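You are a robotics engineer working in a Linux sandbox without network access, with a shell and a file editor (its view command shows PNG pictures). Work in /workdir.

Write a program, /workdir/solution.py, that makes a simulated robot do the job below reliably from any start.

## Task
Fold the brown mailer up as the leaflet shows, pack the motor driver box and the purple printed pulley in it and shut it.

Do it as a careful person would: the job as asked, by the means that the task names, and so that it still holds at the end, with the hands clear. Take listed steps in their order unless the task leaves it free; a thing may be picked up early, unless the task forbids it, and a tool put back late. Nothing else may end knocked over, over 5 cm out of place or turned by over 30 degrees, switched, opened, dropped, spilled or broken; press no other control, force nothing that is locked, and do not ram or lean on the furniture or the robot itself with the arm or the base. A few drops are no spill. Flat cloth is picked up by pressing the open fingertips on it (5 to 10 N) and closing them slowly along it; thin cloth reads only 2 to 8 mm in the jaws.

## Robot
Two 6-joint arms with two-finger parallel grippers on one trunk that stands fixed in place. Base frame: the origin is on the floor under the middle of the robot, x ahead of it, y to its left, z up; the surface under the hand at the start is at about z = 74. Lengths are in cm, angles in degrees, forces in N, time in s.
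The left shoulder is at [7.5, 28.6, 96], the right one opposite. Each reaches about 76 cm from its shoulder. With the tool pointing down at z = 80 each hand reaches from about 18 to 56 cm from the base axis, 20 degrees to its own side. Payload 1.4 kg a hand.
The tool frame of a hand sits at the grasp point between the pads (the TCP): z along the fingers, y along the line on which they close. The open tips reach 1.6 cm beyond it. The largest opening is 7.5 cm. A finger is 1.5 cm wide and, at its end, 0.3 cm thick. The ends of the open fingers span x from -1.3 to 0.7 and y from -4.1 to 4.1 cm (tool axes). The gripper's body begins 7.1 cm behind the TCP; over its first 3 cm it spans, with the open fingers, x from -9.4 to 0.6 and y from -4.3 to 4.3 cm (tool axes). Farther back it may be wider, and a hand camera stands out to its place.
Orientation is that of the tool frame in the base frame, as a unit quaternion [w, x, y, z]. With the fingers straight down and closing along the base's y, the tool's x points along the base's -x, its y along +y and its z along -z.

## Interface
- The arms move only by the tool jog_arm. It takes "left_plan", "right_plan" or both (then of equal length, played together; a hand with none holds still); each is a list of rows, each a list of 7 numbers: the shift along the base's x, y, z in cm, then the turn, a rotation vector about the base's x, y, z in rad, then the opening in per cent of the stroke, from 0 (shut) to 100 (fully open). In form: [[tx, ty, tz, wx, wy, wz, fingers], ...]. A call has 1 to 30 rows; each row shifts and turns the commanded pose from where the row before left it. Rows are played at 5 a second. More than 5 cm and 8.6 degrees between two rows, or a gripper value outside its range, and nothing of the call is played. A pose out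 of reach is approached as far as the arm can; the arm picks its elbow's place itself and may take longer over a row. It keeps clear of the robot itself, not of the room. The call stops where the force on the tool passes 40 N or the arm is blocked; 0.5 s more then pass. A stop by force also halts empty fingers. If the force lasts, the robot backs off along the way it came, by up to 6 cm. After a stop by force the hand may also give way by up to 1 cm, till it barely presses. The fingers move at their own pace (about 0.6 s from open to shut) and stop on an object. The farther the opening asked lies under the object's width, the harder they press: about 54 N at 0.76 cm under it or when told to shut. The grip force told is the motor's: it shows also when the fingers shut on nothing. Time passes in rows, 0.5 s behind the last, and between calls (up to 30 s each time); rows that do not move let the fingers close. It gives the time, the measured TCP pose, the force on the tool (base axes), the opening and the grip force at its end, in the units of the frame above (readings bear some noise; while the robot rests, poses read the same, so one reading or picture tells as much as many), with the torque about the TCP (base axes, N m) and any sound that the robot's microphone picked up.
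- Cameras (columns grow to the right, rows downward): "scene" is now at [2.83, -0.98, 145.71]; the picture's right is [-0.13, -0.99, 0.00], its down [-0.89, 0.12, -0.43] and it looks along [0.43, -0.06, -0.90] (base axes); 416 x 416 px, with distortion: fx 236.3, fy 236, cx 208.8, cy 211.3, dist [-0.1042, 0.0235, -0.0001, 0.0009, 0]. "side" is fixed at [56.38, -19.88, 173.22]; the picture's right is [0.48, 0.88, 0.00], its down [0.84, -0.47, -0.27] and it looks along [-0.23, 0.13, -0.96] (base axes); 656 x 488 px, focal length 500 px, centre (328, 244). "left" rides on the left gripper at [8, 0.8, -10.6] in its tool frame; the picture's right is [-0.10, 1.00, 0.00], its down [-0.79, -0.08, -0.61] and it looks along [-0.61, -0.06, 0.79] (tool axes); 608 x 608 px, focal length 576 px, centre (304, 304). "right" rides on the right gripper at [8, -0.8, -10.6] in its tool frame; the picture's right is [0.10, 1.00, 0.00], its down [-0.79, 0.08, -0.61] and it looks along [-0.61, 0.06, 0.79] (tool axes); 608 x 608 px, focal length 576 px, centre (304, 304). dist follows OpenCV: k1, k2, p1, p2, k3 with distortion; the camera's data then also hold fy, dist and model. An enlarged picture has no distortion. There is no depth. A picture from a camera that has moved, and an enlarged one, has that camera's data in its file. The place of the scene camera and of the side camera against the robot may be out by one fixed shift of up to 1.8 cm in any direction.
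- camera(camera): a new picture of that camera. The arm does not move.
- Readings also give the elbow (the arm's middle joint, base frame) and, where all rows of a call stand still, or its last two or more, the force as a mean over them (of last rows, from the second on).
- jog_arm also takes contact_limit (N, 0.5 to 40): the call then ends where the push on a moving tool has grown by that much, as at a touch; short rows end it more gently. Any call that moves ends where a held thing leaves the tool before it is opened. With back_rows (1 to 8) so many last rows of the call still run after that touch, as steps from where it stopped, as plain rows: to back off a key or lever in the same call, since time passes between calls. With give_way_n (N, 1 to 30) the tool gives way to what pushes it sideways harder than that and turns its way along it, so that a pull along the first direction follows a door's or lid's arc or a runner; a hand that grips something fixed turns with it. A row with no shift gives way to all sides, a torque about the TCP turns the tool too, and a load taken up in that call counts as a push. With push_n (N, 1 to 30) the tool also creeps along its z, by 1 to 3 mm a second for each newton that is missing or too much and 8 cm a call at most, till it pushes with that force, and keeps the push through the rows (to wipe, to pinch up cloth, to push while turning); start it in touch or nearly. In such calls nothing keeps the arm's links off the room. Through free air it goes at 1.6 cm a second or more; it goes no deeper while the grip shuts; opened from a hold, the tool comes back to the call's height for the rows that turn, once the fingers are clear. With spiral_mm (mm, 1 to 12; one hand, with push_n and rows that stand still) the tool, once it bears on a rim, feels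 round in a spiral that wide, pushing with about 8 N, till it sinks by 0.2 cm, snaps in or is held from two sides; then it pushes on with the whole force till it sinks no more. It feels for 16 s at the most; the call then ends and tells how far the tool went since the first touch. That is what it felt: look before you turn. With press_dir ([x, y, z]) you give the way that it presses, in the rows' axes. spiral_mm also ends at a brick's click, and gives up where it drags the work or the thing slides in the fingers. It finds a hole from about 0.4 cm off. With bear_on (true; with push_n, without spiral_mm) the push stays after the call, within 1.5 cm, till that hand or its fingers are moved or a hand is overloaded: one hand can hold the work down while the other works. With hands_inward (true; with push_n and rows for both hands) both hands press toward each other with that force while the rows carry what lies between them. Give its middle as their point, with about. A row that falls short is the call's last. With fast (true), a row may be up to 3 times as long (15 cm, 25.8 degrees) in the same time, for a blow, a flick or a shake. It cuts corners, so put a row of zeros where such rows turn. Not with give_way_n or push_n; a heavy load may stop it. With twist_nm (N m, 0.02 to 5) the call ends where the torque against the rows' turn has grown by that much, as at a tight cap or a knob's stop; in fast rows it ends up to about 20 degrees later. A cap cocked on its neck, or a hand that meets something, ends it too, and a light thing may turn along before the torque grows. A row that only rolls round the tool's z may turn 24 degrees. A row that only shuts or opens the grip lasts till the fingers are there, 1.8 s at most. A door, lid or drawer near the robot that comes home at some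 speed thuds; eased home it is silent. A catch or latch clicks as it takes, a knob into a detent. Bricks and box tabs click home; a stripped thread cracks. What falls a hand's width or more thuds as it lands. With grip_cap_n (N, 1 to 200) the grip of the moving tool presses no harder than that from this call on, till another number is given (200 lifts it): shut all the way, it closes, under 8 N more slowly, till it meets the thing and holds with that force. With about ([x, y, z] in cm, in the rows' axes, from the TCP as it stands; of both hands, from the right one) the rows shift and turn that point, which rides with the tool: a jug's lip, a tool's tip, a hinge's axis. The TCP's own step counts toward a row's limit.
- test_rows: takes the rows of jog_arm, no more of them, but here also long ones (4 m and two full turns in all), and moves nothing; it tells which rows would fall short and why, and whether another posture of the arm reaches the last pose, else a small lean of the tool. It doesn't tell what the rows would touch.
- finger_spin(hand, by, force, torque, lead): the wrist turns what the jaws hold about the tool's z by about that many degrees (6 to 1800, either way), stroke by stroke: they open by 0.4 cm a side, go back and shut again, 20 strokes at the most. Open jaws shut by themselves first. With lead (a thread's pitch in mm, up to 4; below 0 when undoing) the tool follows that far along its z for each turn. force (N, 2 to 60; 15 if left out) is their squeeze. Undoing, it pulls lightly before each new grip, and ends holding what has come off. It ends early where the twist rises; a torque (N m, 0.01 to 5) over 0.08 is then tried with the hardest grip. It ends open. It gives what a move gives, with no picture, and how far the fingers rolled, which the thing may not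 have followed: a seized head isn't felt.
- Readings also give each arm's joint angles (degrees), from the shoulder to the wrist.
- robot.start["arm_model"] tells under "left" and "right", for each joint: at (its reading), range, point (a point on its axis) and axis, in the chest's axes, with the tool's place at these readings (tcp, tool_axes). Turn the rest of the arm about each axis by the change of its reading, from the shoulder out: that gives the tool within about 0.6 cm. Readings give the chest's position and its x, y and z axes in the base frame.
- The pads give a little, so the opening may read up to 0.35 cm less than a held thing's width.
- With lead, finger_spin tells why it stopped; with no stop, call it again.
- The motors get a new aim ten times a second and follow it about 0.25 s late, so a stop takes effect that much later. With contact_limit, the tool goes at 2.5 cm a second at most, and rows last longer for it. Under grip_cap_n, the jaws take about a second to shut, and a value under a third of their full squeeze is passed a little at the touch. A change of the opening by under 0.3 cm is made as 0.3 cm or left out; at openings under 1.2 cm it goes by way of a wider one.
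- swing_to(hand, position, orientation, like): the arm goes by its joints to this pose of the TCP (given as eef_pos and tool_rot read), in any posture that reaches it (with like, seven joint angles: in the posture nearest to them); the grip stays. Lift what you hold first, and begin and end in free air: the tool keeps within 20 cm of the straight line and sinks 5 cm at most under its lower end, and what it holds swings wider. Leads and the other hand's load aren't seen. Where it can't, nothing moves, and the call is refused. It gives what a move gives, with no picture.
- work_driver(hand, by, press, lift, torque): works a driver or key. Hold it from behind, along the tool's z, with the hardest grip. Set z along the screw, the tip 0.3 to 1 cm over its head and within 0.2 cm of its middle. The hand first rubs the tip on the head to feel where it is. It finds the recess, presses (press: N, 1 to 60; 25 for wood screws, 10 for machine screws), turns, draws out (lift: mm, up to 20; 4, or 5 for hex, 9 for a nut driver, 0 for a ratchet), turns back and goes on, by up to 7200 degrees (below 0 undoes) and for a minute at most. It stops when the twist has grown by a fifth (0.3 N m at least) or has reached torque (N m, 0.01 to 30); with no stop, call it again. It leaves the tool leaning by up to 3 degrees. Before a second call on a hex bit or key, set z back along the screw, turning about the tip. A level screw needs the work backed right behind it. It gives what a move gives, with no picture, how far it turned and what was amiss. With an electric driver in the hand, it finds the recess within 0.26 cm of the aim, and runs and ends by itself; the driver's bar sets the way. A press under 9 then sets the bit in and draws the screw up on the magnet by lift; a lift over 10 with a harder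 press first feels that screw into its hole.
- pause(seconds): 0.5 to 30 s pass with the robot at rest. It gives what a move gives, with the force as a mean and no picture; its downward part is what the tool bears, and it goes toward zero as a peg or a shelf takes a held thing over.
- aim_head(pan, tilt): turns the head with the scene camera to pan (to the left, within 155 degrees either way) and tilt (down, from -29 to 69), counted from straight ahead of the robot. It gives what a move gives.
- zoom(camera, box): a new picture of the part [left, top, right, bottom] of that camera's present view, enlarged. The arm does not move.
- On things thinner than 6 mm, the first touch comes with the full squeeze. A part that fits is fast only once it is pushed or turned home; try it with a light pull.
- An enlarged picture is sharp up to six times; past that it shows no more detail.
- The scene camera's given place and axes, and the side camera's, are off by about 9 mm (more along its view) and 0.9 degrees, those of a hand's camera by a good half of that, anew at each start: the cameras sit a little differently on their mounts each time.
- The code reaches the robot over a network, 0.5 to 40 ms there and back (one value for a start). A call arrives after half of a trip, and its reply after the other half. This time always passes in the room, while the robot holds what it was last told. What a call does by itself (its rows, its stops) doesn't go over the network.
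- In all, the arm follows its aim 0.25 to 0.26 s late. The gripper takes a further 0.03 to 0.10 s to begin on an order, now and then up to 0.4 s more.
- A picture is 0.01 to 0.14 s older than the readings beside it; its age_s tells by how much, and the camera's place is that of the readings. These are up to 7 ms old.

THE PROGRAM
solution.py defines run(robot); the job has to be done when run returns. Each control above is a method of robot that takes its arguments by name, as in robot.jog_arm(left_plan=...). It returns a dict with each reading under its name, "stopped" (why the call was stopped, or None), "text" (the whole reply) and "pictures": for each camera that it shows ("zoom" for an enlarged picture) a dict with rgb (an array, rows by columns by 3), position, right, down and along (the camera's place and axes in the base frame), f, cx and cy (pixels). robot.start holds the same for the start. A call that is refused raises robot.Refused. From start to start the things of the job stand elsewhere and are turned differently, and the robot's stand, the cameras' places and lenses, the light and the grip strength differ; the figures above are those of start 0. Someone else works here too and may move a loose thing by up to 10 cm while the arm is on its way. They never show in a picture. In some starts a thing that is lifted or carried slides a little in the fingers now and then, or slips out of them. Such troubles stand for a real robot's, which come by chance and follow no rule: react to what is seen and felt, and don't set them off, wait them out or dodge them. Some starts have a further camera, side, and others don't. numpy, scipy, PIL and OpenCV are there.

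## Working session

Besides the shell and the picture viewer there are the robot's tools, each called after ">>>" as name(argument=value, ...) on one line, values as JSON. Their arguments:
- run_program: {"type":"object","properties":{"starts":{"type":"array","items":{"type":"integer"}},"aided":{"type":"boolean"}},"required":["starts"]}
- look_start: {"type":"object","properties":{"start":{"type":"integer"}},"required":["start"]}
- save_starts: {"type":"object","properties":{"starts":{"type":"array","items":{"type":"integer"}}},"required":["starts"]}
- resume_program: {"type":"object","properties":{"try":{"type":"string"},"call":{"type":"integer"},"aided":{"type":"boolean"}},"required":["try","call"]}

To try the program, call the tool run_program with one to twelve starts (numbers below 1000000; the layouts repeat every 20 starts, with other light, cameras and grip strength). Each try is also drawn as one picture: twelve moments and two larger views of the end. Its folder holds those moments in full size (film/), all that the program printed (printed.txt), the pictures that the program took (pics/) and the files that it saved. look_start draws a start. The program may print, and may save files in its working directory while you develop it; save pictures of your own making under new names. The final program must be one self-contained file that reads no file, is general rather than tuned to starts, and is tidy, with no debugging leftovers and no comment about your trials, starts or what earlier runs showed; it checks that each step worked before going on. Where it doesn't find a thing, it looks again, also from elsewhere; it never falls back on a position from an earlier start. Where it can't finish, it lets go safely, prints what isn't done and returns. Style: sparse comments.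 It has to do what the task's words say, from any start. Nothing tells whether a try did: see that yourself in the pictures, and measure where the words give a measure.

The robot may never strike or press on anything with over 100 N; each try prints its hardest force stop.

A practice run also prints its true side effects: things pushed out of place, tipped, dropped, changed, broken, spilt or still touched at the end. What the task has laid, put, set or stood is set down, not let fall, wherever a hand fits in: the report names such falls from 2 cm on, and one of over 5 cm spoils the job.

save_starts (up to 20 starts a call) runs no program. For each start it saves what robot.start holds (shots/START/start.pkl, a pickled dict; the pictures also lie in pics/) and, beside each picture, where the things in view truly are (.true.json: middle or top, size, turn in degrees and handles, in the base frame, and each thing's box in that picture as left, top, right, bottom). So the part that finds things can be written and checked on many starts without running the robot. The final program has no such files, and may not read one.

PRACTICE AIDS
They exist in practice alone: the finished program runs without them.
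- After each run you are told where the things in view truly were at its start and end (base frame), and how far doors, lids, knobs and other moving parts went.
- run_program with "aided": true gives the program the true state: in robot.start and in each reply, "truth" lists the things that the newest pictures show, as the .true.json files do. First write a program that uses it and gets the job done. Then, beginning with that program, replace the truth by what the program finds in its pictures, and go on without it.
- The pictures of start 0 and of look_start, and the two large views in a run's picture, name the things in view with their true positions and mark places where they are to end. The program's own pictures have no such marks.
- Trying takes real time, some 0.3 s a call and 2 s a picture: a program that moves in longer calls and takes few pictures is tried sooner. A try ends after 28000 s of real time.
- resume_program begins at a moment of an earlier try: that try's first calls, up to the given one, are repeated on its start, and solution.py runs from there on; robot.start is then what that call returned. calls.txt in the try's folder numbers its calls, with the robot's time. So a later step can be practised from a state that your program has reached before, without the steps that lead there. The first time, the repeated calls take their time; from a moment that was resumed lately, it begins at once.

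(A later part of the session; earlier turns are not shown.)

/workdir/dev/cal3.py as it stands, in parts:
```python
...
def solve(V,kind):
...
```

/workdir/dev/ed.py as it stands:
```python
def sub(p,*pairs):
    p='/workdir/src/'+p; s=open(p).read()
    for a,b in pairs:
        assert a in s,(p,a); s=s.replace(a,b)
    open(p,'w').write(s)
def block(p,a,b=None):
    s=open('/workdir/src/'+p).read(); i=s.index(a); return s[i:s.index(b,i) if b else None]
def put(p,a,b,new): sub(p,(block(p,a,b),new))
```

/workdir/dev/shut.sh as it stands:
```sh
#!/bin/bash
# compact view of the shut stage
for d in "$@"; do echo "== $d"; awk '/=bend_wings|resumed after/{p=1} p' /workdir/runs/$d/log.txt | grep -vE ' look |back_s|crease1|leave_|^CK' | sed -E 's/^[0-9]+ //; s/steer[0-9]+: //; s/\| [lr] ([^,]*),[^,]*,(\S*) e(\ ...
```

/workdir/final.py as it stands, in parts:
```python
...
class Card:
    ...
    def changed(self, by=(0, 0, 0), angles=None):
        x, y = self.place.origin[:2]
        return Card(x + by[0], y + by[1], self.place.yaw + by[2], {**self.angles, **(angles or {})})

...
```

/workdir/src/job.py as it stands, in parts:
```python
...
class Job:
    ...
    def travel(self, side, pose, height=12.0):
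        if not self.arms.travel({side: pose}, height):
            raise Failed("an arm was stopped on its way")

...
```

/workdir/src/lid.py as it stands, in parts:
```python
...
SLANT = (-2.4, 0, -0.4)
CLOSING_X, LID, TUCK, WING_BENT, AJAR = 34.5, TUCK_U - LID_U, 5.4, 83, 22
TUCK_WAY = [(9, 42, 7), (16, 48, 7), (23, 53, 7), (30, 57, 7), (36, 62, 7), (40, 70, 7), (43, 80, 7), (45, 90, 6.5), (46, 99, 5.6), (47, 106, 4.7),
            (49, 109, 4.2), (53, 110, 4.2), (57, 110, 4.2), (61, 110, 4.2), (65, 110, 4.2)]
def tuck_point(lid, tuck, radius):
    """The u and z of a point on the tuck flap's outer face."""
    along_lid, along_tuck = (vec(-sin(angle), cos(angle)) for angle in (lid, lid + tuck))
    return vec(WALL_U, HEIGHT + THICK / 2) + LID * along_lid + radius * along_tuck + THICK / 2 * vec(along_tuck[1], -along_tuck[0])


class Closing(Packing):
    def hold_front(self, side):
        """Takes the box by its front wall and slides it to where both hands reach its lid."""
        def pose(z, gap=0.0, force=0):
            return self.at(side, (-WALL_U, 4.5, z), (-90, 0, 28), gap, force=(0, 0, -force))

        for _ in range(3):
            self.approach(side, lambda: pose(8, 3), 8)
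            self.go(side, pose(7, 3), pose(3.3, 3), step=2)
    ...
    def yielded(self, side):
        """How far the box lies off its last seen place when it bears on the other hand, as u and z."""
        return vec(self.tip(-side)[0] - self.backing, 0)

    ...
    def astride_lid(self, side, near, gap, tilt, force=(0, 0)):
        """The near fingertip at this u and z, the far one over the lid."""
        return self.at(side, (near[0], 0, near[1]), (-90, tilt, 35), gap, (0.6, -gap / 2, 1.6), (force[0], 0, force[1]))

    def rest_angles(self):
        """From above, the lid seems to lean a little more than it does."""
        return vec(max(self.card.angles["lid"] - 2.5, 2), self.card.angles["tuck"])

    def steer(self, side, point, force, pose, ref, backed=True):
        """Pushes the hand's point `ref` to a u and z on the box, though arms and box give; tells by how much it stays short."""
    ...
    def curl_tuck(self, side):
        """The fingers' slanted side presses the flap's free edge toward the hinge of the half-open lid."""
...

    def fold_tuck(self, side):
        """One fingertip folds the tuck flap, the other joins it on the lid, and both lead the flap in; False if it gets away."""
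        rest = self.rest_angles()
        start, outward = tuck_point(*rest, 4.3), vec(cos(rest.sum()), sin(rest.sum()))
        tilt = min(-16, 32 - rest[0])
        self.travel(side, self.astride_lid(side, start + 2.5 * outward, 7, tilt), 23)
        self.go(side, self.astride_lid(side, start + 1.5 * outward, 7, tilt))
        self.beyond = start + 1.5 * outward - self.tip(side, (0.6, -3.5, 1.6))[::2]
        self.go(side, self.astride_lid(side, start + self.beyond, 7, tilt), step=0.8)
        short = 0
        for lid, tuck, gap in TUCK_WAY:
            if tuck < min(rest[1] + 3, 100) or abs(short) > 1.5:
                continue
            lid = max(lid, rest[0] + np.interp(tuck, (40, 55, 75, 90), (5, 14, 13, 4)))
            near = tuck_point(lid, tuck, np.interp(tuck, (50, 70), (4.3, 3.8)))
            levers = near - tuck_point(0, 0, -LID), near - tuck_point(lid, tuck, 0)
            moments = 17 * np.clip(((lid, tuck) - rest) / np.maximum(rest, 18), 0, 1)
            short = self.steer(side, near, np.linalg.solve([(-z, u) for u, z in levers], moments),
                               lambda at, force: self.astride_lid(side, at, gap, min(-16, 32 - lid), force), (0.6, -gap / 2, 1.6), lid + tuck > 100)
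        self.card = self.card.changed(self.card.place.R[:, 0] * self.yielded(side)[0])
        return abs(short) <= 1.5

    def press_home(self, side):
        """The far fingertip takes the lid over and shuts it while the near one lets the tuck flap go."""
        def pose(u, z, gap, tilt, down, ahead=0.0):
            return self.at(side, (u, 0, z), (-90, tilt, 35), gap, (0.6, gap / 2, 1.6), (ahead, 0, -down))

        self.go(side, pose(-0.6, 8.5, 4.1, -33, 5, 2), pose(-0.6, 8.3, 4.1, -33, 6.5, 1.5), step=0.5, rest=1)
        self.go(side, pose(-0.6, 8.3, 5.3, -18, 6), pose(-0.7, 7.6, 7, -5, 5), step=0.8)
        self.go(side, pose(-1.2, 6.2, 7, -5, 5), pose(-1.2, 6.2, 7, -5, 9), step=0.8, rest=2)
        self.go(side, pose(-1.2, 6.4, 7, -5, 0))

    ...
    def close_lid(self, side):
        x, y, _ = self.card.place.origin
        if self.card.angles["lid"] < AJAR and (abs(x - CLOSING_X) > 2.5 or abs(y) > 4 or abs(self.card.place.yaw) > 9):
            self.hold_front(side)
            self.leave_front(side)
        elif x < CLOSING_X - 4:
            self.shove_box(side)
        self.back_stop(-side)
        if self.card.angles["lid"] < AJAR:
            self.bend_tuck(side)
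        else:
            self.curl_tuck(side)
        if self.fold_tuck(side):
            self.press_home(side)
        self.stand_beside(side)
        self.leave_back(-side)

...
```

>>> resume_program(try="105_start215", call=410, aided=true)

```text
start 215: the program ran to its end; ended at 898 s after 219 calls; force stops 0; side effects: none; picture: runs/108_start215/film.png
truly, at the start (base frame, cm): brown mailer middle [39.2, -10.5, 74.1], turned -90.0 degrees; motor driver box middle [55.6, 24.6, 74.9], turned -13.0 degrees; brown mailer inside top [39.6, -10.5, 74.3], turned -90.0 degrees; purple printed pulley middle [57.1, -39.5, 74.8], turned 163.0 degrees; brown mailer left inner wall middle [39.2, 8.4, 74.1], turned to 0.0 degrees (shut 90.0, open 0.0); brown mailer left wall top middle [39.2, 5.1, 74.1], turned to 0.0 degrees (shut 90.0, open 0.0); brown mailer left front ear middle [31.0, 0.9, 74.1], turned to -0.0 degrees (shut 90.0, open 0.0); brown mailer left outer wall middle [39.2, 1.8, 74.1], turned to -0.0 degrees (shut 90.0, open 0.0); brown mailer left back ear middle [47.4, 0.9, 74.1], turned to 0.0 degrees (shut 90.0, open 0.0); brown mailer front wall middle [30.9, -10.5, 74.1], turned to 0.0 degrees (shut 90.0, open 0.0); brown mailer back wall middle [47.5, -10.4, 74.1], turned to -0.0 degrees (shut 90.0, open 0.0); brown mailer left lid wing middle [55.8, -0.1, 74.1], turned to 0.0 degrees (shut 90.0, open 0.0); brown mailer right inner wall middle [39.2, -29.3, 74.1], turned to 0.0 degrees (shut 90.0, open 0.0); brown mailer lid middle [55.7, -10.4, 74.1], turned to -0.0 degrees (shut 90.0, open 0.0); brown mailer right wall top middle [39.2, -26.0, 74.1], turned to 0.0 degrees (shut 90.0, open 0.0); brown mailer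 right front ear middle [31.0, -21.8, 74.1], turned to -0.0 degrees (shut 90.0, open 0.0)
truly, at the end (base frame, cm): brown mailer middle [35.1, 0.2, 74.1], turned -83.0 degrees; brown mailer left wall top middle [34.0, 9.2, 80.1], turned to 80.9 degrees (shut 90.0, open 0.0); brown mailer left lid wing middle [33.9, 8.4, 81.4], turned to 88.0 degrees (shut 90.0, open 0.0); brown mailer right wall top middle [36.1, -8.8, 80.1], turned to 81.1 degrees (shut 90.0, open 0.0); brown mailer right lid wing middle [35.8, -8.1, 81.4], turned to 88.0 degrees (shut 90.0, open 0.0); brown mailer left outer wall middle [34.0, 9.5, 77.1], turned to 89.6 degrees (shut 90.0, open 0.0); brown mailer left inner wall middle [34.1, 8.8, 77.3], turned to 98.3 degrees (shut 90.0, open 0.0); brown mailer right outer wall middle [36.2, -9.1, 77.1], turned to 89.6 degrees (shut 90.0, open 0.0); brown mailer right inner wall middle [36.1, -8.4, 77.3], turned to 98.1 degrees (shut 90.0, open 0.0); brown mailer lid middle [36.1, 0.3, 83.1], turned to 52.9 degrees (shut 90.0, open 0.0); brown mailer tuck flap middle [29.5, -0.5, 85.4], turned to 53.5 degrees (shut 90.0, open 0.0); brown mailer back wall middle [40.4, 0.8, 77.1], turned to 91.2 degrees (shut 90.0, open 0.0); brown mailer front wall middle [29.8, -0.4, 77.1], turned to 90.8 degrees (shut 90.0, open 0.0); napkin middle [64.6, 38.8, 76.2], its own corners [[54.9, 40.8, 75.0], [59.1, 30.5, 74.1], [61.6, 31.9, 74.1], [75.3, 48.3, 74.1]], 23% lying open; mailer leaflet middle [78.6, -6.6, 87.3], turned -87.0 degrees; teal t-shirt middle [66.9, -57.0, 77.5], its own corners (two of the hem, then the upper outer ends) [[58.8, -56.6, 74.2], [66.4, -54.8, 74.1], [68.5, -66.9, 74.1], [60.8, -49.7, 74.3]], the middle of its top edge [76.1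, -62.3, 74.2], 17% lying open
truly, parts that move: brown mailer left inner wall turns from 90 (shut) to 0 (open) degrees: 0 at the start, 0 to 98.5 on the way, 98.3 at the end; brown mailer left wall top turns from 90 (shut) to 0 (open) degrees: 0 at the start, 0 to 80.9 on the way, 80.9 at the end; brown mailer left front ear turns from 90 (shut) to 0 (open) degrees: -0 at the start, -0 to 89.5 on the way, 89.5 at the end; brown mailer left outer wall turns from 90 (shut) to 0 (open) degrees: -0 at the start, -0 to 89.6 on the way, 89.6 at the end; brown mailer left back ear turns from 90 (shut) to 0 (open) degrees: 0 at the start, 0 to 0 on the way, 0 at the end; brown mailer front wall turns from 90 (shut) to 0 (open) degrees: 0 at the start, 0 to 91.3 on the way, 90.8 at the end; brown mailer back wall turns from 90 (shut) to 0 (open) degrees: -0 at the start, -0 to 91.3 on the way, 91.2 at the end; brown mailer left lid wing turns from 90 (shut) to 0 (open) degrees: 0 at the start, 0 to 88.9 on the way, 88 at the end
```

```bash
cd /workdir/dev && N=36 W=110 ./shut.sh 108_start215 | tail -n +10
```

```text
M34.8,0.2,2 z0.5 t6 tuck=86 r8.0,0.7 (-7.7,7.0 F-4,0,2) f+/tuck*@3 f-/tuck*@2 <- miss -0.03 -0.03 beyond 0.66 
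M34.9,0.2,2 z0.5 t5 lid=46 tuck=101 r8.3,0.1 (-6.6,6.4 F-4,1,1) f+/tuck*@3 f-/tuck*@3 <- miss -0.15 0.02 beyon
M35.0,0.2,2 z1.1 t12 lid=50 tuck=105 r7.0,0.2 (-5.4,6.4 F-6,2,4) f+/lid*@5 f+/tuck*@4 f-/lid*@5 f-/tuck*@3 <- 
curl_t162: M34.9,0.1,1 tuck=54 (-6.9,13.1 F0,-2,-1) 
shut? 95,88:244+159 74,101:244+164 53,33:244+181 50,60:244+190 38,45:244+154 30,39:244+145 8,38:194+107
est 50,60 true 49,54
fold_t173: M34.8,0.1,1 r4.2,-1.8 (-7.0,13.7 F0,-0,1) 
fold_t175: r3.9,-0.2 (-6.4,12.1 F-1,1,1)
lid=64 tuck=59 r3.6,-0.2 (-7.2,8.7 F1,-0,2) <- miss 0.16 0.19 beyond 0.36 -0.05
tuck=64 r3.5,-0.1 (-6.9,8.5 F-4,2,-1) <- miss 0.34 0.22 beyond 0.53 0.06
M34.9,0.1,1 tuck=69 r2.8,-0.1 (-6.1,8.8 F-5,4,0) <- miss 0.21 0.05 beyond 0.63 0.08
M35.1,0.1,3 lid=60 tuck=74 r2.4,0.0 (-5.5,9.5 F-3,1,1) <- miss 0.38 -0.02 beyond 0.82 0.07
M35.3,0.1,4 lid=71 tuck=55 r0.0,0.0 (-4.5,9.4 F-4,1,2) f-/lid*@0 <- miss -0.08 -0.25 beyond 0.78 -0.05
M35.2,0.0,4 r-1.5,1.4 (-2.5,9.3 F-1,2,1) f-/lid*@0 <- miss -1.71 -0.33 beyond -0.08 -0.21
shut? 92,88:245+165 74,100:245+170 55,34:245+183 44,60:245+169 37,45:244+153 30,41:245+154 15,39:181+129
est 55,34 true 52,54
curl_t157: (-12.0,10.1 F-1,5,0) 
r8.6,1.1 (-10.8,9.1 F-2,1,0)  <- miss 0.25 0.15 beyond 0.12 0.08
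M34.1,0.0,4 r7.8,1.4 (-9.8,8.6 F-0,1,1) f+/tuck*@2 f-/tuck*@2 <- miss -0.1 -0.29 beyond 0.07 -0.07
M34.3,0.0,4 lid=50 tuck=72 r8.1,0.9 (-9.0,7.7 F-3,-2,3) f+/tuck*@2 f-/tuck*@2 <- miss -0.16 -0.18 beyond -0. -
M34.4,0.0,4 tuck=85 r8.1,0.4 (-8.2,6.9 F-2,1,-1) f+/tuck*@2 f-/tuck*@2 <- miss -0.03 -0.11 beyond -0.02 -0.21
M34.6,0.2,4 tuck=95 r8.2,-0.1 (-7.5,6.2 F-3,-1,2) f+/tuck*@2 f-/tuck*@2 <- miss 0.33 0.09 beyond 0.14 -0.17
M34.8,0.2,4 z0.5 t6 lid=53 tuck=102 r7.0,-0.4 (-6.3,6.1 F-7,3,3) f+/lid*@5 f+/tuck*@3 f-/lid*@5 f-/tuck*@3 <- 
M34.9,0.2,4 z1.0 t11 lid=57 r5.9,-0.3 (-5.6,6.2 F-6,-0,5) f+/front0.2@0 f+/lid*@4 f+/tuck*@3 f-/front0.3@0 f-/
curl_t162: M34.6,0.0,4 lid=52 tuck=57 (-7.0,13.1 F-3,-1,1) 
shut? 92,88:243+159 74,100:243+165 55,34:242+178 53,60:242+189 39,45:242+152 31,42:243+144 8,38:192+96
est 54,60 true 52,57
fold_t173: M34.5,0.0,4 r4.3,-1.9 (-7.6,12.8 F-1,-0,3) 
```

```bash
cd /workdir/dev && python3 - <<'E'
from ed import *
put('lid.py','    def fold_tuck','    def press_home','''    def fold_tuck(self, side):
        """One finger folds the tuck flap, the other joins it on the lid, and both lead the flap in; False if it gets away."""
        rest = self.rest_angles()
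        start, outward, way = by_face(rest) if rest[0] < HALF_SHUT else by_edge(rest)
        self.travel(side, self.astride_lid(side, start + 2.5 * outward, 7.2, -16), 23)
        self.go(side, self.astride_lid(side, start + 1.5 * outward, 7.2, -16))
        self.beyond = start + 1.5 * outward - self.tip(side, (0.6, -3.6, 1.6))[::2]
        self.go(side, self.astride_lid(side, start + self.beyond, 7.2, -16), step=0.8)
        for lid, tuck, gap, near in way:
            levers = near - tuck_point(0, 0, -LID), near - tuck_point(lid, tuck, 0)
            moments = 17 * np.clip(((lid, tuck) - rest) / np.maximum(rest, 18), 0, 1)
            short = self.steer(side, near, np.linalg.solve([(-z, u) for u, z in levers], moments),
                               lambda at, force: self.astride_lid(side, at, gap, min(-16, 32 - lid), force),
                               (0.6, -gap / 2, 1.6), lid + tuck > 100)
            if abs(short) > 1.5:
                break
        self.card = self.card.changed(self.card.place.R[:, 0] * self.yielded(side)[0])
        return abs(short) <= 1.5

''')
sub('lid.py',('''class Closing''','''def by_face(rest):
    """Where a fingertip meets the flap's face, from which way, and its stations; it holds by friction while the lid resists."""
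    way = []
    for lid, tuck, gap in TUCK_WAY:
        lid = max(lid, min(rest[0] + np.interp(tuck, (40, 60, 75, 100), (5, 26, 26, 0)), 60))
        if tuck > min(rest[1] + 3, 100):
            way.append((lid, tuck, gap, tuck_point(lid, tuck, np.interp(tuck, (50, 70), (4.3, 3.8)))))
    return tuck_point(*rest, 4.3), vec(cos(rest.sum()), sin(rest.sum())), way


def by_edge(rest):
    """The same for a half-shut lid, which no longer resists: the flat of the finger takes the flap by its free edge first."""
    way = [(lid, tuck, 7.2, tuck_point(lid, tuck, TUCK) + vec(0.3, -1.2)) for lid, tuck in ((54, 60), (54, 72), (52, 85), (50, 98), (48, 110))]
    return tuck_point(*rest, TUCK) - vec(0.9, 1.5), vec(0, 1), way + by_face(vec(49, 57))[2][-5:]


class Closing'''),('WING_BENT, AJAR = 34.5, TUCK_U - LID_U, 5.4, 83, 22','WING_BENT, AJAR, HALF_SHUT = 34.5, TUCK_U - LID_U, 5.4, 83, 22, 36'),
('''        else:
            self.curl_tuck(side)''','''        elif self.rest_angles()[0] >= HALF_SHUT:
            self.curl_tuck(side)'''))
sub('lid.py',('(9, 42, 7), (16, 48, 7), (23, 53, 7), (30, 57, 7), (36, 62, 7), (40, 70, 7), (43, 80, 7)','(9, 42, 7), (16, 48, 7), (23, 53, 7), (30, 57, 7), (36, 62, 7), (40, 70, 7), (43, 80, 7)'))
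E
cd ../src; python3 -c "
from lid import *
for w in by_face(vec(2,37))[2]: print(np.round(w[:3]),end=' ')"
```

```text
[ 9. 42.  7.] [16 48  7] [23 53  7] [30 57  7] [36 62  7] [40 70  7] [43 80  7] [45. 90.  6.] [46. 99.  6.] [ 47. 106.   5.] [ 49. 109.   4.] [ 53. 110.   4.] [ 57. 110.   4.] [ 61. 110.   4.] [ 65. 110.   4.] 
```

>>> resume_program(try="105_start215", call=410, aided=true)

```text
start 215: the program ran to its end; ended at 697 s after 76 calls; force stops 0; side effects: none; picture: runs/109_start215/film.png
truly, at the start (base frame, cm): brown mailer middle [39.2, -10.5, 74.1], turned -90.0 degrees; motor driver box middle [55.6, 24.6, 74.9], turned -13.0 degrees; brown mailer inside top [39.6, -10.5, 74.3], turned -90.0 degrees; purple printed pulley middle [57.1, -39.5, 74.8], turned 163.0 degrees; brown mailer left inner wall middle [39.2, 8.4, 74.1], turned to 0.0 degrees (shut 90.0, open 0.0); brown mailer left wall top middle [39.2, 5.1, 74.1], turned to 0.0 degrees (shut 90.0, open 0.0); brown mailer left front ear middle [31.0, 0.9, 74.1], turned to -0.0 degrees (shut 90.0, open 0.0); brown mailer left outer wall middle [39.2, 1.8, 74.1], turned to -0.0 degrees (shut 90.0, open 0.0); brown mailer left back ear middle [47.4, 0.9, 74.1], turned to 0.0 degrees (shut 90.0, open 0.0); brown mailer front wall middle [30.9, -10.5, 74.1], turned to 0.0 degrees (shut 90.0, open 0.0); brown mailer back wall middle [47.5, -10.4, 74.1], turned to -0.0 degrees (shut 90.0, open 0.0); brown mailer left lid wing middle [55.8, -0.1, 74.1], turned to 0.0 degrees (shut 90.0, open 0.0); brown mailer right inner wall middle [39.2, -29.3, 74.1], turned to 0.0 degrees (shut 90.0, open 0.0); brown mailer lid middle [55.7, -10.4, 74.1], turned to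 -0.0 degrees (shut 90.0, open 0.0); brown mailer right wall top middle [39.2, -26.0, 74.1], turned to 0.0 degrees (shut 90.0, open 0.0); brown mailer right front ear middle [31.0, -21.8, 74.1], turned to -0.0 degrees (shut 90.0, open 0.0)
truly, at the end (base frame, cm): brown mailer middle [30.5, -1.2, 74.1], turned -74.0 degrees; motor driver box middle [30.4, 2.7, 75.2], turned 17.0 degrees; purple printed pulley middle [34.1, -3.9, 75.1], turned -160.0 degrees; brown mailer left wall top middle [28.0, 7.5, 80.1], turned to 80.7 degrees (shut 90.0, open 0.0); brown mailer left lid wing middle [28.5, 6.8, 82.5], turned to 87.8 degrees (shut 90.0, open 0.0); brown mailer left outer wall middle [27.9, 7.8, 77.1], turned to 89.6 degrees (shut 90.0, open 0.0); brown mailer left inner wall middle [28.1, 7.1, 77.3], turned to 98.5 degrees (shut 90.0, open 0.0); brown mailer right lid wing middle [33.0, -9.1, 82.5], turned to 87.7 degrees (shut 90.0, open 0.0); brown mailer right wall top middle [33.0, -9.9, 80.1], turned to 80.9 degrees (shut 90.0, open 0.0); brown mailer right outer wall middle [33.1, -10.2, 77.1], turned to 89.6 degrees (shut 90.0, open 0.0); brown mailer right inner wall middle [32.9, -9.5, 77.3], turned to 98.3 degrees (shut 90.0, open 0.0); brown mailer front wall middle [25.3, -2.7, 77.1], turned to 90.5 degrees (shut 90.0, open 0.0); brown mailer tuck flap middle [26.4, -2.4, 87.9], turned to 45.1 degrees (shut 90.0, open 0.0); brown mailer lid middle [32.3, -0.7, 83.9], turned to 42.3 degrees (shut 90.0, open 0.0); brown mailer back wall middle [35.7, 0.3, 77.1], turned to 90.0 degrees (shut 90.0, open 0.0)
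truly, parts that move: brown mailer left inner wall turns from 90 (shut) to 0 (open) degrees: 0 at the start, 0 to 98.5 on the way, 98.5 at the end; brown mailer left wall top turns from 90 (shut) to 0 (open) degrees: 0 at the start, 0 to 80.7 on the way, 80.7 at the end; brown mailer left front ear turns from 90 (shut) to 0 (open) degrees: -0 at the start, -0 to 89.5 on the way, 89.5 at the end; brown mailer left outer wall turns from 90 (shut) to 0 (open) degrees: -0 at the start, -0 to 89.6 on the way, 89.6 at the end; brown mailer left back ear turns from 90 (shut) to 0 (open) degrees: 0 at the start, 0 to 0 on the way, 0 at the end; brown mailer front wall turns from 90 (shut) to 0 (open) degrees: 0 at the start, 0 to 90.8 on the way, 90.5 at the end; brown mailer back wall turns from 90 (shut) to 0 (open) degrees: -0 at the start, -0 to 91 on the way, 90 at the end; brown mailer left lid wing turns from 90 (shut) to 0 (open) degrees: 0 at the start, 0 to 88 on the way, 87.8 at the end
```

```bash
cd /workdir/dev && N=42 W=125 ./shut.sh 109_start215 | tail -n +14
```

```text
est 50,60 true 48,54
fold_t188: M34.9,0.2,0 r6.2,-0.5 (-8.6,12.0 F0,-0,1) 
fold_t190: r6.2,1.1 (-8.3,10.5 F1,-2,1) f+/lid0.2@0
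r5.8,2.7 (-7.5,8.9 F0,0,1) f+/lid*@0 <- miss -0.12 -0.02 beyond 0.24 -0.09
r5.2,3.4 (-6.8,8.0 F-0,-2,1) f+/lid*@0 f-/tuck0.2@3 <- miss -0.29 -0.15 beyond 0.1 -0.17
M34.9,0.1,2 r4.6,4.3 (-5.9,7.6 F-3,1,1) f+/lid*@0 f-/tuck*@4 <- miss -0.26 -0.2 beyond -0.03 -0.27
M35.0,0.0,2 lid=42 tuck=60 r4.3,5.5 (-4.7,7.4 F-2,2,-3) f+/lid*@0 f-/tuck*@5 <- miss -0.47 -0.39 beyond -0.27 -0.46
lid=37 r3.5,7.1 (-3.6,6.9 F1,-2,1) f+/lid0.0@0 f-/tuck*@7 body/tuck*@9 <- miss -0.5 -0.06 beyond -0.52 -0.49
M34.6,-0.3,3 lid=26 tuck=50 r0.9,5.7 (-1.4,10.1 F-1,2,0) f+/lid*@2 f+/tuck*@3 f-/tuck*@7 body/tuck*@9 <- miss -2.08 -0.76 bey
 !! 441 'stopped in row 2 (left hand): the held thing left the tool; the commanded pose is now the measured one'
shut? 91,85:240+177 74,100:240+177 51,33:240+197 43,60:241+203 42,43:240+208 26,39:223+176 18,41:190+164
est 43,43 true 42,42
curl_t173: M33.1,0.1,3 (-10.5,13.6 F2,-1,1) 
r7.9,2.2 (-9.7,12.4 F-3,3,-1) f+/tuck*@2 f-/tuck*@2 <- miss 0.15 0.02 beyond 0.08 0.01
tuck=60 r8.2,1.6 (-9.2,10.8 F0,-1,0) f+/tuck*@2 f-/tuck*@2 <- miss -0.16 0.01 beyond -0. 0.01
M33.2,0.2,3 tuck=74 r8.2,1.0 (-8.5,9.5 F2,-3,1) f+/tuck*@2 f-/tuck*@2 <- miss -0.25 -0.29 beyond -0.13 -0.13
M33.4,0.1,3 tuck=88 r8.5,0.6 (-7.7,8.1 F-2,-0,1) f+/tuck*@2 f-/tuck*@2 <- miss -0.34 -0.21 beyond -0.29 -0.24
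M33.5,0.1,4 lid=44 tuck=98 r8.5,-0.0 (-7.1,6.9 F-1,-1,1) f+/tuck*@2 f-/tuck*@2 <- miss -0.04 -0.1 beyond -0.31 -0.29
M33.7,0.1,4 z0.3 t4 lid=50 tuck=103 r7.7,-0.3 (-6.4,6.1 F-3,1,3) f+/lid0.1@6 f+/tuck*@3 f-/tuck*@2 <- miss 0.63 -0.13 beyond 
M34.3,0.2,4 z0.3 t4 r7.7,-0.3 (-6.4,6.1 F-5,-1,0) f+/lid0.1@6 f+/tuck*@4 f-/tuck*@2 <- miss 0.61 -0.11 beyond 0.31 -0.41
M34.5,0.2,4 z0.8 t9 lid=54 r6.7,-0.2 (-5.9,6.0 F-8,5,5) f+/front0.3@0 f+/lid*@5 f+/tuck*@3 f-/front0.3@0 f-/lid*@4 f-/tuck*@3
curl_t178: M33.7,0.0,3 lid=50 tuck=58 (-6.8,13.2 F-2,-0,1) 
shut? 94,88:243+157 73,103:245+165 53,33:244+175 51,60:244+187 38,45:243+152 30,40:244+145 8,38:196+98
est 51,60 true 50,58
fold_t188: M33.6,0.0,3 r5.8,-0.8 (-8.4,11.8 F0,-0,2) 
fold_t190: r6.3,0.7 (-8.5,10.2 F-0,0,1) f+/lid0.1@0
r5.9,2.1 (-7.6,8.9 F1,-1,1) f+/lid0.0@0 <- miss -0.08 -0.03 beyond -0.1 -0.2
r5.4,2.8 (-7.0,8.2 F0,0,2) f+/lid0.1@0 f-/tuck0.3@2 <- miss -0.19 -0.27 beyond -0.2 -0.34
M33.7,-0.1,4 tuck=60 r5.0,3.6 (-6.1,7.8 F-3,2,1) f+/lid0.1@0 f-/tuck*@3 <- miss -0.18 -0.36 beyond -0.29 -0.52
M33.7,-0.3,5 z0.2 t2 lid=45 tuck=67 r4.7,4.4 (-4.7,7.6 F-3,1,2) f-/tuck*@4 <- miss -0.41 -0.57 beyond -0.49 -0.81
```

```bash
cd /workdir; cat dev/botch dev/until; wc -l src/*.py; cat src/lid.py
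```

```text
75
none
  114 src/card.py
  305 src/core.py
  140 src/eyes.py
  232 src/fold.py
  166 src/job.py
  301 src/lid.py
   70 src/main.py
  117 src/pack.py
  192 src/sides.py
   47 src/things.py
  192 src/view.py
 1876 total
from pack import *

UPRIGHT = rot(Y, 90)
LID_RESTS = [(92, 88), (74, 100), (52, 33), (48, 60), (38, 45), (24, 38), (8, 38)]
SLANT = (-2.4, 0, -0.4)
CLOSING_X, LID, TUCK, WING_BENT, AJAR, HALF_SHUT = 34.5, TUCK_U - LID_U, 5.4, 83, 22, 36
TUCK_WAY = [(9, 42, 7), (16, 48, 7), (23, 53, 7), (30, 57, 7), (36, 62, 7), (40, 70, 7), (43, 80, 7), (45, 90, 6.5), (46, 99, 5.6), (47, 106, 4.7),
            (49, 109, 4.2), (53, 110, 4.2), (57, 110, 4.2), (61, 110, 4.2), (65, 110, 4.2)]


def tuck_point(lid, tuck, radius):
    """The u and z of a point on the tuck flap's outer face."""
    along_lid, along_tuck = (vec(-sin(angle), cos(angle)) for angle in (lid, lid + tuck))
    return vec(WALL_U, HEIGHT + THICK / 2) + LID * along_lid + radius * along_tuck + THICK / 2 * vec(along_tuck[1], -along_tuck[0])


def by_face(rest):
    """Where a fingertip meets the flap's face, from which way, and its stations; it holds by friction while the lid resists."""
    way = []
    for lid, tuck, gap in TUCK_WAY:
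        lid = max(lid, min(rest[0] + np.interp(tuck, (40, 60, 75, 100), (5, 26, 26, 0)), 60))
        if tuck > min(rest[1] + 3, 100):
            way.append((lid, tuck, gap, tuck_point(lid, tuck, np.interp(tuck, (50, 70), (4.3, 3.8)))))
    return tuck_point(*rest, 4.3), vec(cos(rest.sum()), sin(rest.sum())), way


def by_edge(rest):
    """The same for a half-shut lid, which no longer resists: the flat of the finger takes the flap by its free edge first."""
    way = [(lid, tuck, 7.2, tuck_point(lid, tuck, TUCK) + vec(0.3, -1.2)) for lid, tuck in ((54, 60), (54, 72), (52, 85), (50, 98), (48, 110))]
    return tuck_point(*rest, TUCK) - vec(0.9, 1.5), vec(0, 1), way + by_face(vec(49, 57))[2][-5:]


class Closing(Packing):
    def hold_front(self, side):
        """Takes the box by its front wall and slides it to where both hands reach its lid."""
        def pose(z, gap=0.0, force=0):
            return self.at(side, (-WALL_U, 4.5, z), (-90, 0, 28), gap, force=(0, 0, -force))

        for _ in range(3):
            self.approach(side, lambda: pose(8, 3), 8)
            self.go(side, pose(7, 3), pose(3.3, 3), step=2)
            self.go(side, pose(3.3), rest=5, grip_cap_n=40)
            if self.pinches_card(side):
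                break
            self.leave_front(side)
        else:
            raise Failed("the front wall could not be gripped")
        self.card = Card(CLOSING_X, 0, 0, self.card.angles)
        self.go(side, pose(3.3), pose(3.3, force=3), step=1.0, turn=3)
        self.look()

    def leave_front(self, side):
        here = self.arms.read(side)
        self.go(side, here._replace(gap=0.0))
        self.go(side, here._replace(gap=2.5), rest=2, grip_cap_n=200)
        self.go(side, shifted(here._replace(gap=2.5), 8 * Z), self.at(side, (-3, 21, 12), (-90, 0, 35), 2.5), step=3)

    def crease_wing(self, side):
        wing = "wing", side

        def pose(angle, gap=0.0, out=0.0):
            return self.card.bent((wing, angle)).pose(wing, side, (15.8, 10.8 + out, 0), UPRIGHT @ tool(-90, 0, 45), gap)

        start = self.card.angles[wing]
        self.go(side, pose(start, 4, 6), step=3, turn=7.5)
        self.go(side, pose(start, 4), step=2)
        self.go(side, pose(start), rest=4)
        self.go(side, *(pose(angle) for angle in (25, 50, 75, 100) if angle > start))
        self.go(side, pose(75), pose(52))
        self.go(side, pose(52, 3), rest=2)
        self.go(side, pose(52, 3, 5), step=2.5)
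        self.look((wing, 49))

    def squeeze_wing(self, side, gap):
        """The near finger carries the wing round, and presses it toward the far finger behind the lid."""
        def pose(v, z, gap):
            return self.card.pose("lid", side, (LID_U + 5.5, WING_V + v, z), UPRIGHT @ tool(-90, 0, 62), gap, (-0.6, -gap / 2, 1.6))

        def arc(angle, gap, radius=3.6):
            return pose(radius * cos(angle) + 0.14 * sin(angle), radius * sin(angle) - 0.14 * cos(angle), gap)

        self.go(side, arc(15, 6, 7.6), step=3, turn=7.5)
        self.go(side, arc(30, 6), arc(60, 6), arc(90, 6), arc(115, 5, 4), arc(135, 3.6, 4.6))
        self.go(side, arc(150, 2.6, 4.9), arc(165, gap, 4.9), step=0.5, rest=3)
        self.go(side, pose(-4.7, 3.2, 3.8), pose(-4.4, 6.3, OPEN), step=0.2, rest=2)
        self.go(side, pose(6, 6.3, OPEN), step=2.5)
        self.look((("wing", side), 88))

    def bend_wing(self, side):
        wing = "wing", side
        self.hold_front(-side)
        for gap in (1.3, 1.1, 0.9):
            if self.card.angles[wing] < 32:
                self.crease_wing(side)
            if self.card.angles[wing] >= 32:
                self.squeeze_wing(side, gap)
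            if self.card.angles[wing] >= WING_BENT:
                break
        self.leave_front(-side)

    def on_tuck(self, side, lid, tuck, gap=0.0, out=0.0, push=0.0, pull=0.0):
        card = self.card.bent(("lid", lid), ("tuck", tuck))
        pose = card.pose("tuck", side, (TUCK_U + 1.8, 3.5 + out, 0), UPRIGHT @ tool(-90, 0, 28), gap)
        return pushing(side, pose, card.frame("lid").R @ vec(-push, 0, pull))

    def back_stop(self, side):
        """The flat of a finger behind the back wall keeps the box from sliding away."""
        def pose(u, v, z):
            return self.card.place.pose(side, (WALL_U + u, v, z), tool(-90, 0, 49) @ rot(X, 18), 3.6, (0, -2.1, 1.6))

        height = 3 if self.card.angles["lid"] < AJAR else 5
        self.approach(side, lambda: pose(1.5, 13, height + 1), 7)
        self.go(side, pose(1.5, -1, height), step=2.5)
        self.go(side, pose(-0.5, -1, height), step=0.7, rest=1)
        self.look()
        self.backing = self.tip(side)[0]

    def yielded(self, side):
        """How far the box lies off its last seen place when it bears on the other hand, as u and z."""
        return vec(self.tip(-side)[0] - self.backing, 0)

    def crease_tuck(self, side):
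        lid = self.card.angles["lid"]
        self.travel(side, self.on_tuck(side, lid, 0, 4, 11))
        self.go(side, self.on_tuck(side, lid, 0, 4), step=2)
        self.go(side, self.on_tuck(side, lid, 0), rest=4)
        self.go(side, *(self.on_tuck(side, 2, tuck, push=3, pull=-min(2, tuck / 10)) for tuck in (5, 25, 50, 78)))
        self.go(side, self.on_tuck(side, 2, 60, push=2, pull=-1), self.on_tuck(side, 2, 38))
        self.go(side, self.on_tuck(side, 2, 38, 6), rest=2)
        self.go(side, self.on_tuck(side, 2, 38, 6, 9), step=2.5)
        self.look(("tuck", 37))

    def bend_tuck(self, side):
        for _ in range(4):
            if self.card.angles["tuck"] > 22:
                return
            self.crease_tuck(side)
        raise Failed("the tuck flap would not stay bent")

    def astride_lid(self, side, near, gap, tilt, force=(0, 0)):
        """The near fingertip at this u and z, the far one over the lid."""
        return self.at(side, (near[0], 0, near[1]), (-90, tilt, 35), gap, (0.6, -gap / 2, 1.6), (force[0], 0, force[1]))

    def rest_angles(self):
        """From above, the lid seems to lean a little more than it does."""
        return vec(max(self.card.angles["lid"] - 2.5, 2), self.card.angles["tuck"])

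    def steer(self, side, point, force, pose, ref, backed=True):
        """Pushes the hand's point `ref` to a u and z on the box, though arms and box give; tells by how much it stays short."""
        for _ in range(4 if backed else 1):
            self.go(side, pose(point + backed * self.yielded(side) + self.beyond, force), step=0.8)
            miss = point + backed * self.yielded(side) + 0.05 * force - self.tip(side, ref)[::2]
            self.beyond = np.clip(self.beyond + 0.5 * miss, -3.5, 3.5)
            note("    miss", miss, "beyond", self.beyond)
            if miss[0] < 0.6:
                break
        return miss[0]

    def curl_tuck(self, side):
        """The fingers' slanted side presses the flap's free edge toward the hinge of the half-open lid."""
        def edge(lid, tuck):
            point = tuck_point(lid, tuck, TUCK)
            lean = np.degrees(np.arctan2(WALL_U - point[0], point[1] - HEIGHT))
            return point, vec(sin(lean), -cos(lean)), lambda at, force=(0, 0): self.at(
                side, (at[0], 0, at[1]), (0, 22, lean - 50), 0, SLANT, (force[0], 0, force[1]))

        def off_edge(lid, tuck, by):
            point, way, pose = edge(lid, tuck)
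            return pose(point - by * way)

        lid = self.rest_angles()[0]
        aside = [self.at(side, (u, v, 15), (0, 22, 0), 0, SLANT) for u, v in ((-4, 20), (-10, 13), (-10, 7))]
        self.go(side, *aside, off_edge(lid, 45, 2), step=3)
        self.beyond = np.zeros(2)
        for share in np.linspace(0, 1, 6):
            point, way, pose = edge(lid + share * min(8, 43 - lid), 45 + share * 67)
            self.steer(side, point, min(3.5, 8 * share) * way, pose, SLANT)
        self.go(side, off_edge(min(lid + 8, 43), 100, 0.5), off_edge(lid, 60, 1), off_edge(lid, 45, 2), *aside[::-1], step=2)
        self.stand_beside(side, 12)
        self.lid_angle(side)
        self.card = self.card.bent(("tuck", 57))

    def fold_tuck(self, side):
        """One finger folds the tuck flap, the other joins it on the lid, and both lead the flap in; False if it gets away."""
        rest = self.rest_angles()
        start, outward, way = by_face(rest) if rest[0] < HALF_SHUT else by_edge(rest)
        self.travel(side, self.astride_lid(side, start + 2.5 * outward, 7.2, -16), 23)
        self.go(side, self.astride_lid(side, start + 1.5 * outward, 7.2, -16))
        self.beyond = start + 1.5 * outward - self.tip(side, (0.6, -3.6, 1.6))[::2]
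        self.go(side, self.astride_lid(side, start + self.beyond, 7.2, -16), step=0.8)
        for lid, tuck, gap, near in way:
            levers = near - tuck_point(0, 0, -LID), near - tuck_point(lid, tuck, 0)
            moments = 17 * np.clip(((lid, tuck) - rest) / np.maximum(rest, 18), 0, 1)
            short = self.steer(side, near, np.linalg.solve([(-z, u) for u, z in levers], moments),
                               lambda at, force: self.astride_lid(side, at, gap, min(-16, 32 - lid), force),
                               (0.6, -gap / 2, 1.6), lid + tuck > 100)
            if abs(short) > 1.5:
                break
        self.card = self.card.changed(self.card.place.R[:, 0] * self.yielded(side)[0])
        return abs(short) <= 1.5

    def press_home(self, side):
        """The far fingertip takes the lid over and shuts it while the near one lets the tuck flap go."""
        def pose(u, z, gap, tilt, down, ahead=0.0):
            return self.at(side, (u, 0, z), (-90, tilt, 35), gap, (0.6, gap / 2, 1.6), (ahead, 0, -down))

        self.go(side, pose(-0.6, 8.5, 4.1, -33, 5, 2), pose(-0.6, 8.3, 4.1, -33, 6.5, 1.5), step=0.5, rest=1)
        self.go(side, pose(-0.6, 8.3, 5.3, -18, 6), pose(-0.7, 7.6, 7, -5, 5), step=0.8)
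        self.go(side, pose(-1.2, 6.2, 7, -5, 5), pose(-1.2, 6.2, 7, -5, 9), step=0.8, rest=2)
        self.go(side, pose(-1.2, 6.4, 7, -5, 0))

    def stand_beside(self, side, height=23):
        self.travel(side, self.at(side, (-3.5, 22, 12), (-90, 0, 32), OPEN), height)

    def press_lid(self, side):
        """Both fingertips press the lid's front down."""
        def pose(z, force=0):
            return self.at(side, (-3.4, 0, z), (0, 0, 0), 5, force=(0, 0, -force))

        self.approach(side, lambda: pose(12))
        self.go(side, pose(6.2), pose(6, 8), step=1, rest=2)
        self.go(side, pose(6.5))

    def leave_back(self, side):
        here = self.arms.aim[side]
        away = self.card.place.R @ vec(2, 0, 0)
        self.go(side, shifted(here, away), shifted(here, away + self.card.place.R @ vec(0, 14 * side, 2)), step=3)
        self.go(side, self.at(side, (0, 23, 12), (-70, 0, 30), here.gap), step=4)

    def lid_angle(self, side):
        """From above, an open lid has nearly the outline of a shut one; so a hand looks from the side as well."""
        beside, above = self.eyes.hand(side), self.picture(self.card.place.point(3, 0, 3), 26)
        guesses = [follow(above, self.card.bent(("lid", lid), ("tuck", tuck)), {"lid": 3, "tuck": 3}, 2.5)[0] for lid, tuck in LID_RESTS]
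        self.card = max(guesses, key=lambda card: cover(above, card) + cover(beside, card))
        note("shut?", *[f"{c.angles['lid']:.0f},{c.angles['tuck']:.0f}:{cover(above, c):.0f}+{cover(beside, c):.0f}" for c in guesses])
        self.look()
        note(self.keep(beside))
        return self.card.angles["lid"]

    def bend_wings(self):
        sides = -self.lead, self.lead
        for enough in (WING_BENT, 80, 76):
            for side in sides:
                if self.card.angles["wing", side] < WING_BENT:
                    self.bend_wing(side)
            if min(self.look(*((("wing", side), 84) for side in sides))) >= enough:
                return
        raise Failed("the lid's wings would not stay bent")

    def shove_box(self, side):
        """A fingertip on the front wall pushes the box back to where both hands reach it."""
        def pose(u, v, z):
            return self.at(side, (u - WALL_U, v, z), (-90, 0, 49))

        way = CLOSING_X - self.card.place.origin[0]
        self.approach(side, lambda: pose(-2, 17, 4), 7)
        self.go(side, pose(-2, 0, 2.5), step=2.5)
        self.go(side, pose(way, 0, 2.5), step=1)
        self.go(side, pose(way - 2, 0, 2.5), pose(way - 2, 17, 4), pose(way, 22, 12), step=2.5)
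        self.card = self.card.changed(self.card.place.R[:, 0] * way)
        self.look()

    def is_shut(self, side):
        if self.lid_angle(side) < 62:
            return False
        self.press_lid(side)
        self.stand_beside(side, 12)
        return self.lid_angle(side) > 80

    def close_lid(self, side):
        x, y, _ = self.card.place.origin
        if self.card.angles["lid"] < AJAR and (abs(x - CLOSING_X) > 2.5 or abs(y) > 4 or abs(self.card.place.yaw) > 9):
            self.hold_front(side)
            self.leave_front(side)
        elif x < CLOSING_X - 4:
            self.shove_box(side)
        self.back_stop(-side)
        if self.card.angles["lid"] < AJAR:
            self.bend_tuck(side)
        elif self.rest_angles()[0] >= HALF_SHUT:
            self.curl_tuck(side)
        if self.fold_tuck(side):
            self.press_home(side)
        self.stand_beside(side)
        self.leave_back(-side)

    def shut(self):
        side = -self.lead
        self.loose, self.card = ("lid",), self.card.bent(("back", 90), ("lid", self.card.angles["lid"] + self.card.angles["back"] - 90))
        if self.card.angles["tuck"] < 10:
            self.look()
            self.bend_wings()
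            self.close_lid(side)
        else:
            self.stand_beside(side)
        for retries in range(5, -1, -1):
            if self.is_shut(side):
                return self.park()
            if retries:
                self.close_lid(side)
        raise Failed("the lid would not stay shut")
```

```bash
cd /workdir; cat src/main.py; cat dev/build.py
```

```text
from lid import *


class Mailing(Closing):
    def let_go(self):
        """Sets down what is held, opens the fingers and draws the hands clear."""
        if self.load:
            self.set_down()
        self.arms.move({side: self.arms.read(side)._replace(gap=self.arms.aim[side].gap) for side in NAME}, step=2)
        hands = {side: pose._replace(gap=min(self.arms.read(side).gap + 2.5, OPEN)) for side, pose in self.arms.aim.items()}
        self.arms.move(hands, rest=3, grip_cap_n=200)
        for side in NAME:
            self.arms.move({side: shifted(hands[side], -8 * hands[side].R[:, 2])}, step=2)
            self.park(side)

    def persist(self, step, *things):
        """Takes a step that begins with empty hands, and anew if it goes wrong."""
        for _ in range(2):
            try:
                return step(*things)
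            except Failed as error:
                print(f"Trying again: {error}.")
                self.let_go()
        step(*things)

    def survey(self):
        self.calibrate()
        self.choose_lane()

    def fold_ends(self):
        self.take_wing()
        self.slide_to_work()
        self.raise_back()
        self.raise_front()
        self.set_box()

    def fold_first_side(self):
        self.fold_ears(self.lead)
        self.raise_side(self.lead)
        self.right_back(self.lead)
        self.lock_side(self.lead)

    def fold_second_side(self):
        self.change_hands()
        self.fold_ears(-self.lead)
        self.raise_side(-self.lead)
        self.lock_side(-self.lead)
        self.let_go_of_box()


def run(robot):
    job = Mailing(robot)
    steps = [("find the mailer and the two things", lambda: job.persist(job.survey)),
             ("fold the back and front walls up", job.fold_ends),
             ("fold and lock the first side wall", job.fold_first_side),
             ("fold and lock the second side wall", job.fold_second_side),
             ("pack the motor driver box", lambda: job.persist(job.pack, DRIVER)),
             ("pack the purple printed pulley", lambda: job.persist(job.pack, PULLEY)),
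             ("shut the mailer", lambda: job.persist(job.shut))]
    for k, (_, step) in enumerate(steps):
        try:
            step()
        except Exception as error:
            print(f"Stopped: {error}. Not done: {'; '.join(name for name, _ in steps[k:])}.")
            try:
                job.let_go()
            except robot.Refused:
                print("The hands could not be drawn clear.")
            return
    print("The mailer is folded, packed and shut.")
"""joins src/*.py into /workdir/final.py"""
import re,ast,collections
HEAD='''"""Folds the brown mailer from its flat blank, packs the motor driver box and the pulley, and shuts it.

Lengths are in cm, angles in degrees, forces in N.
"""
'''
parts=[]
for n in 'core card view eyes things job fold sides pack lid main'.split():
    s=open(f'/workdir/src/{n}.py').read()
    s=re.sub(r'^from \w+ import \*\n','',s,flags=re.M)
    s=re.sub(r'^ *note\(.*\n','',s,flags=re.M)
    s=s.replace('self.card, self.quality = card, quality','self.card = card')
    parts.append(s.strip('\n'))
S=HEAD+'\n\n\n'.join(parts)+'\n'
open('/workdir/final.py','w').write(S)
T=ast.parse(S); words=collections.Counter(re.findall(r'\w+',S))
names=[n.name for n in ast.walk(T) if isinstance(n,(ast.FunctionDef,ast.ClassDef))]+[n.id for n in ast.walk(T) if isinstance(n,ast.Name) and isinstance(n.ctx,ast.Store)]+[n.attr for n in ast.walk(T) if isinstance(n,ast.Attribute) and isinstance(n.ctx,ast.Store)]
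print('lines',S.count('\n'),'longest',max(map(len,S.split('\n'))),'unused',sorted({n for n in names if words[n]==1}))
for f in ast.walk(T):
    if isinstance(f,ast.FunctionDef):
        st={n.id for n in ast.walk(f) if isinstance(n,ast.Name) and isinstance(n.ctx,ast.Store)}|{a.arg for a in f.args.args}; ld={n.id for n in ast.walk(f) if isinstance(n,ast.Name) and isinstance(n.ctx,ast.Load)}
        if st-ld-{'_','self'}: print('unused local',f.name,st-ld-{'_','self'})
top=collections.Counter([n.name for n in T.body if isinstance(n,(ast.FunctionDef,ast.ClassDef))]+[x.id for n in T.body if isinstance(n,ast.Assign) for t in n.targets for x in ast.walk(t) if isinstance(x,ast.Name)])
meth=collections.Counter(m.name for c in T.body if isinstance(c,ast.ClassDef) and c.name in('Job','Folding','Sides','Packing','Closing','Mailing') for m in c.body if isinstance(m,ast.FunctionDef))
print('twice',[k for k,v in (top|meth).items() if v>1])
```

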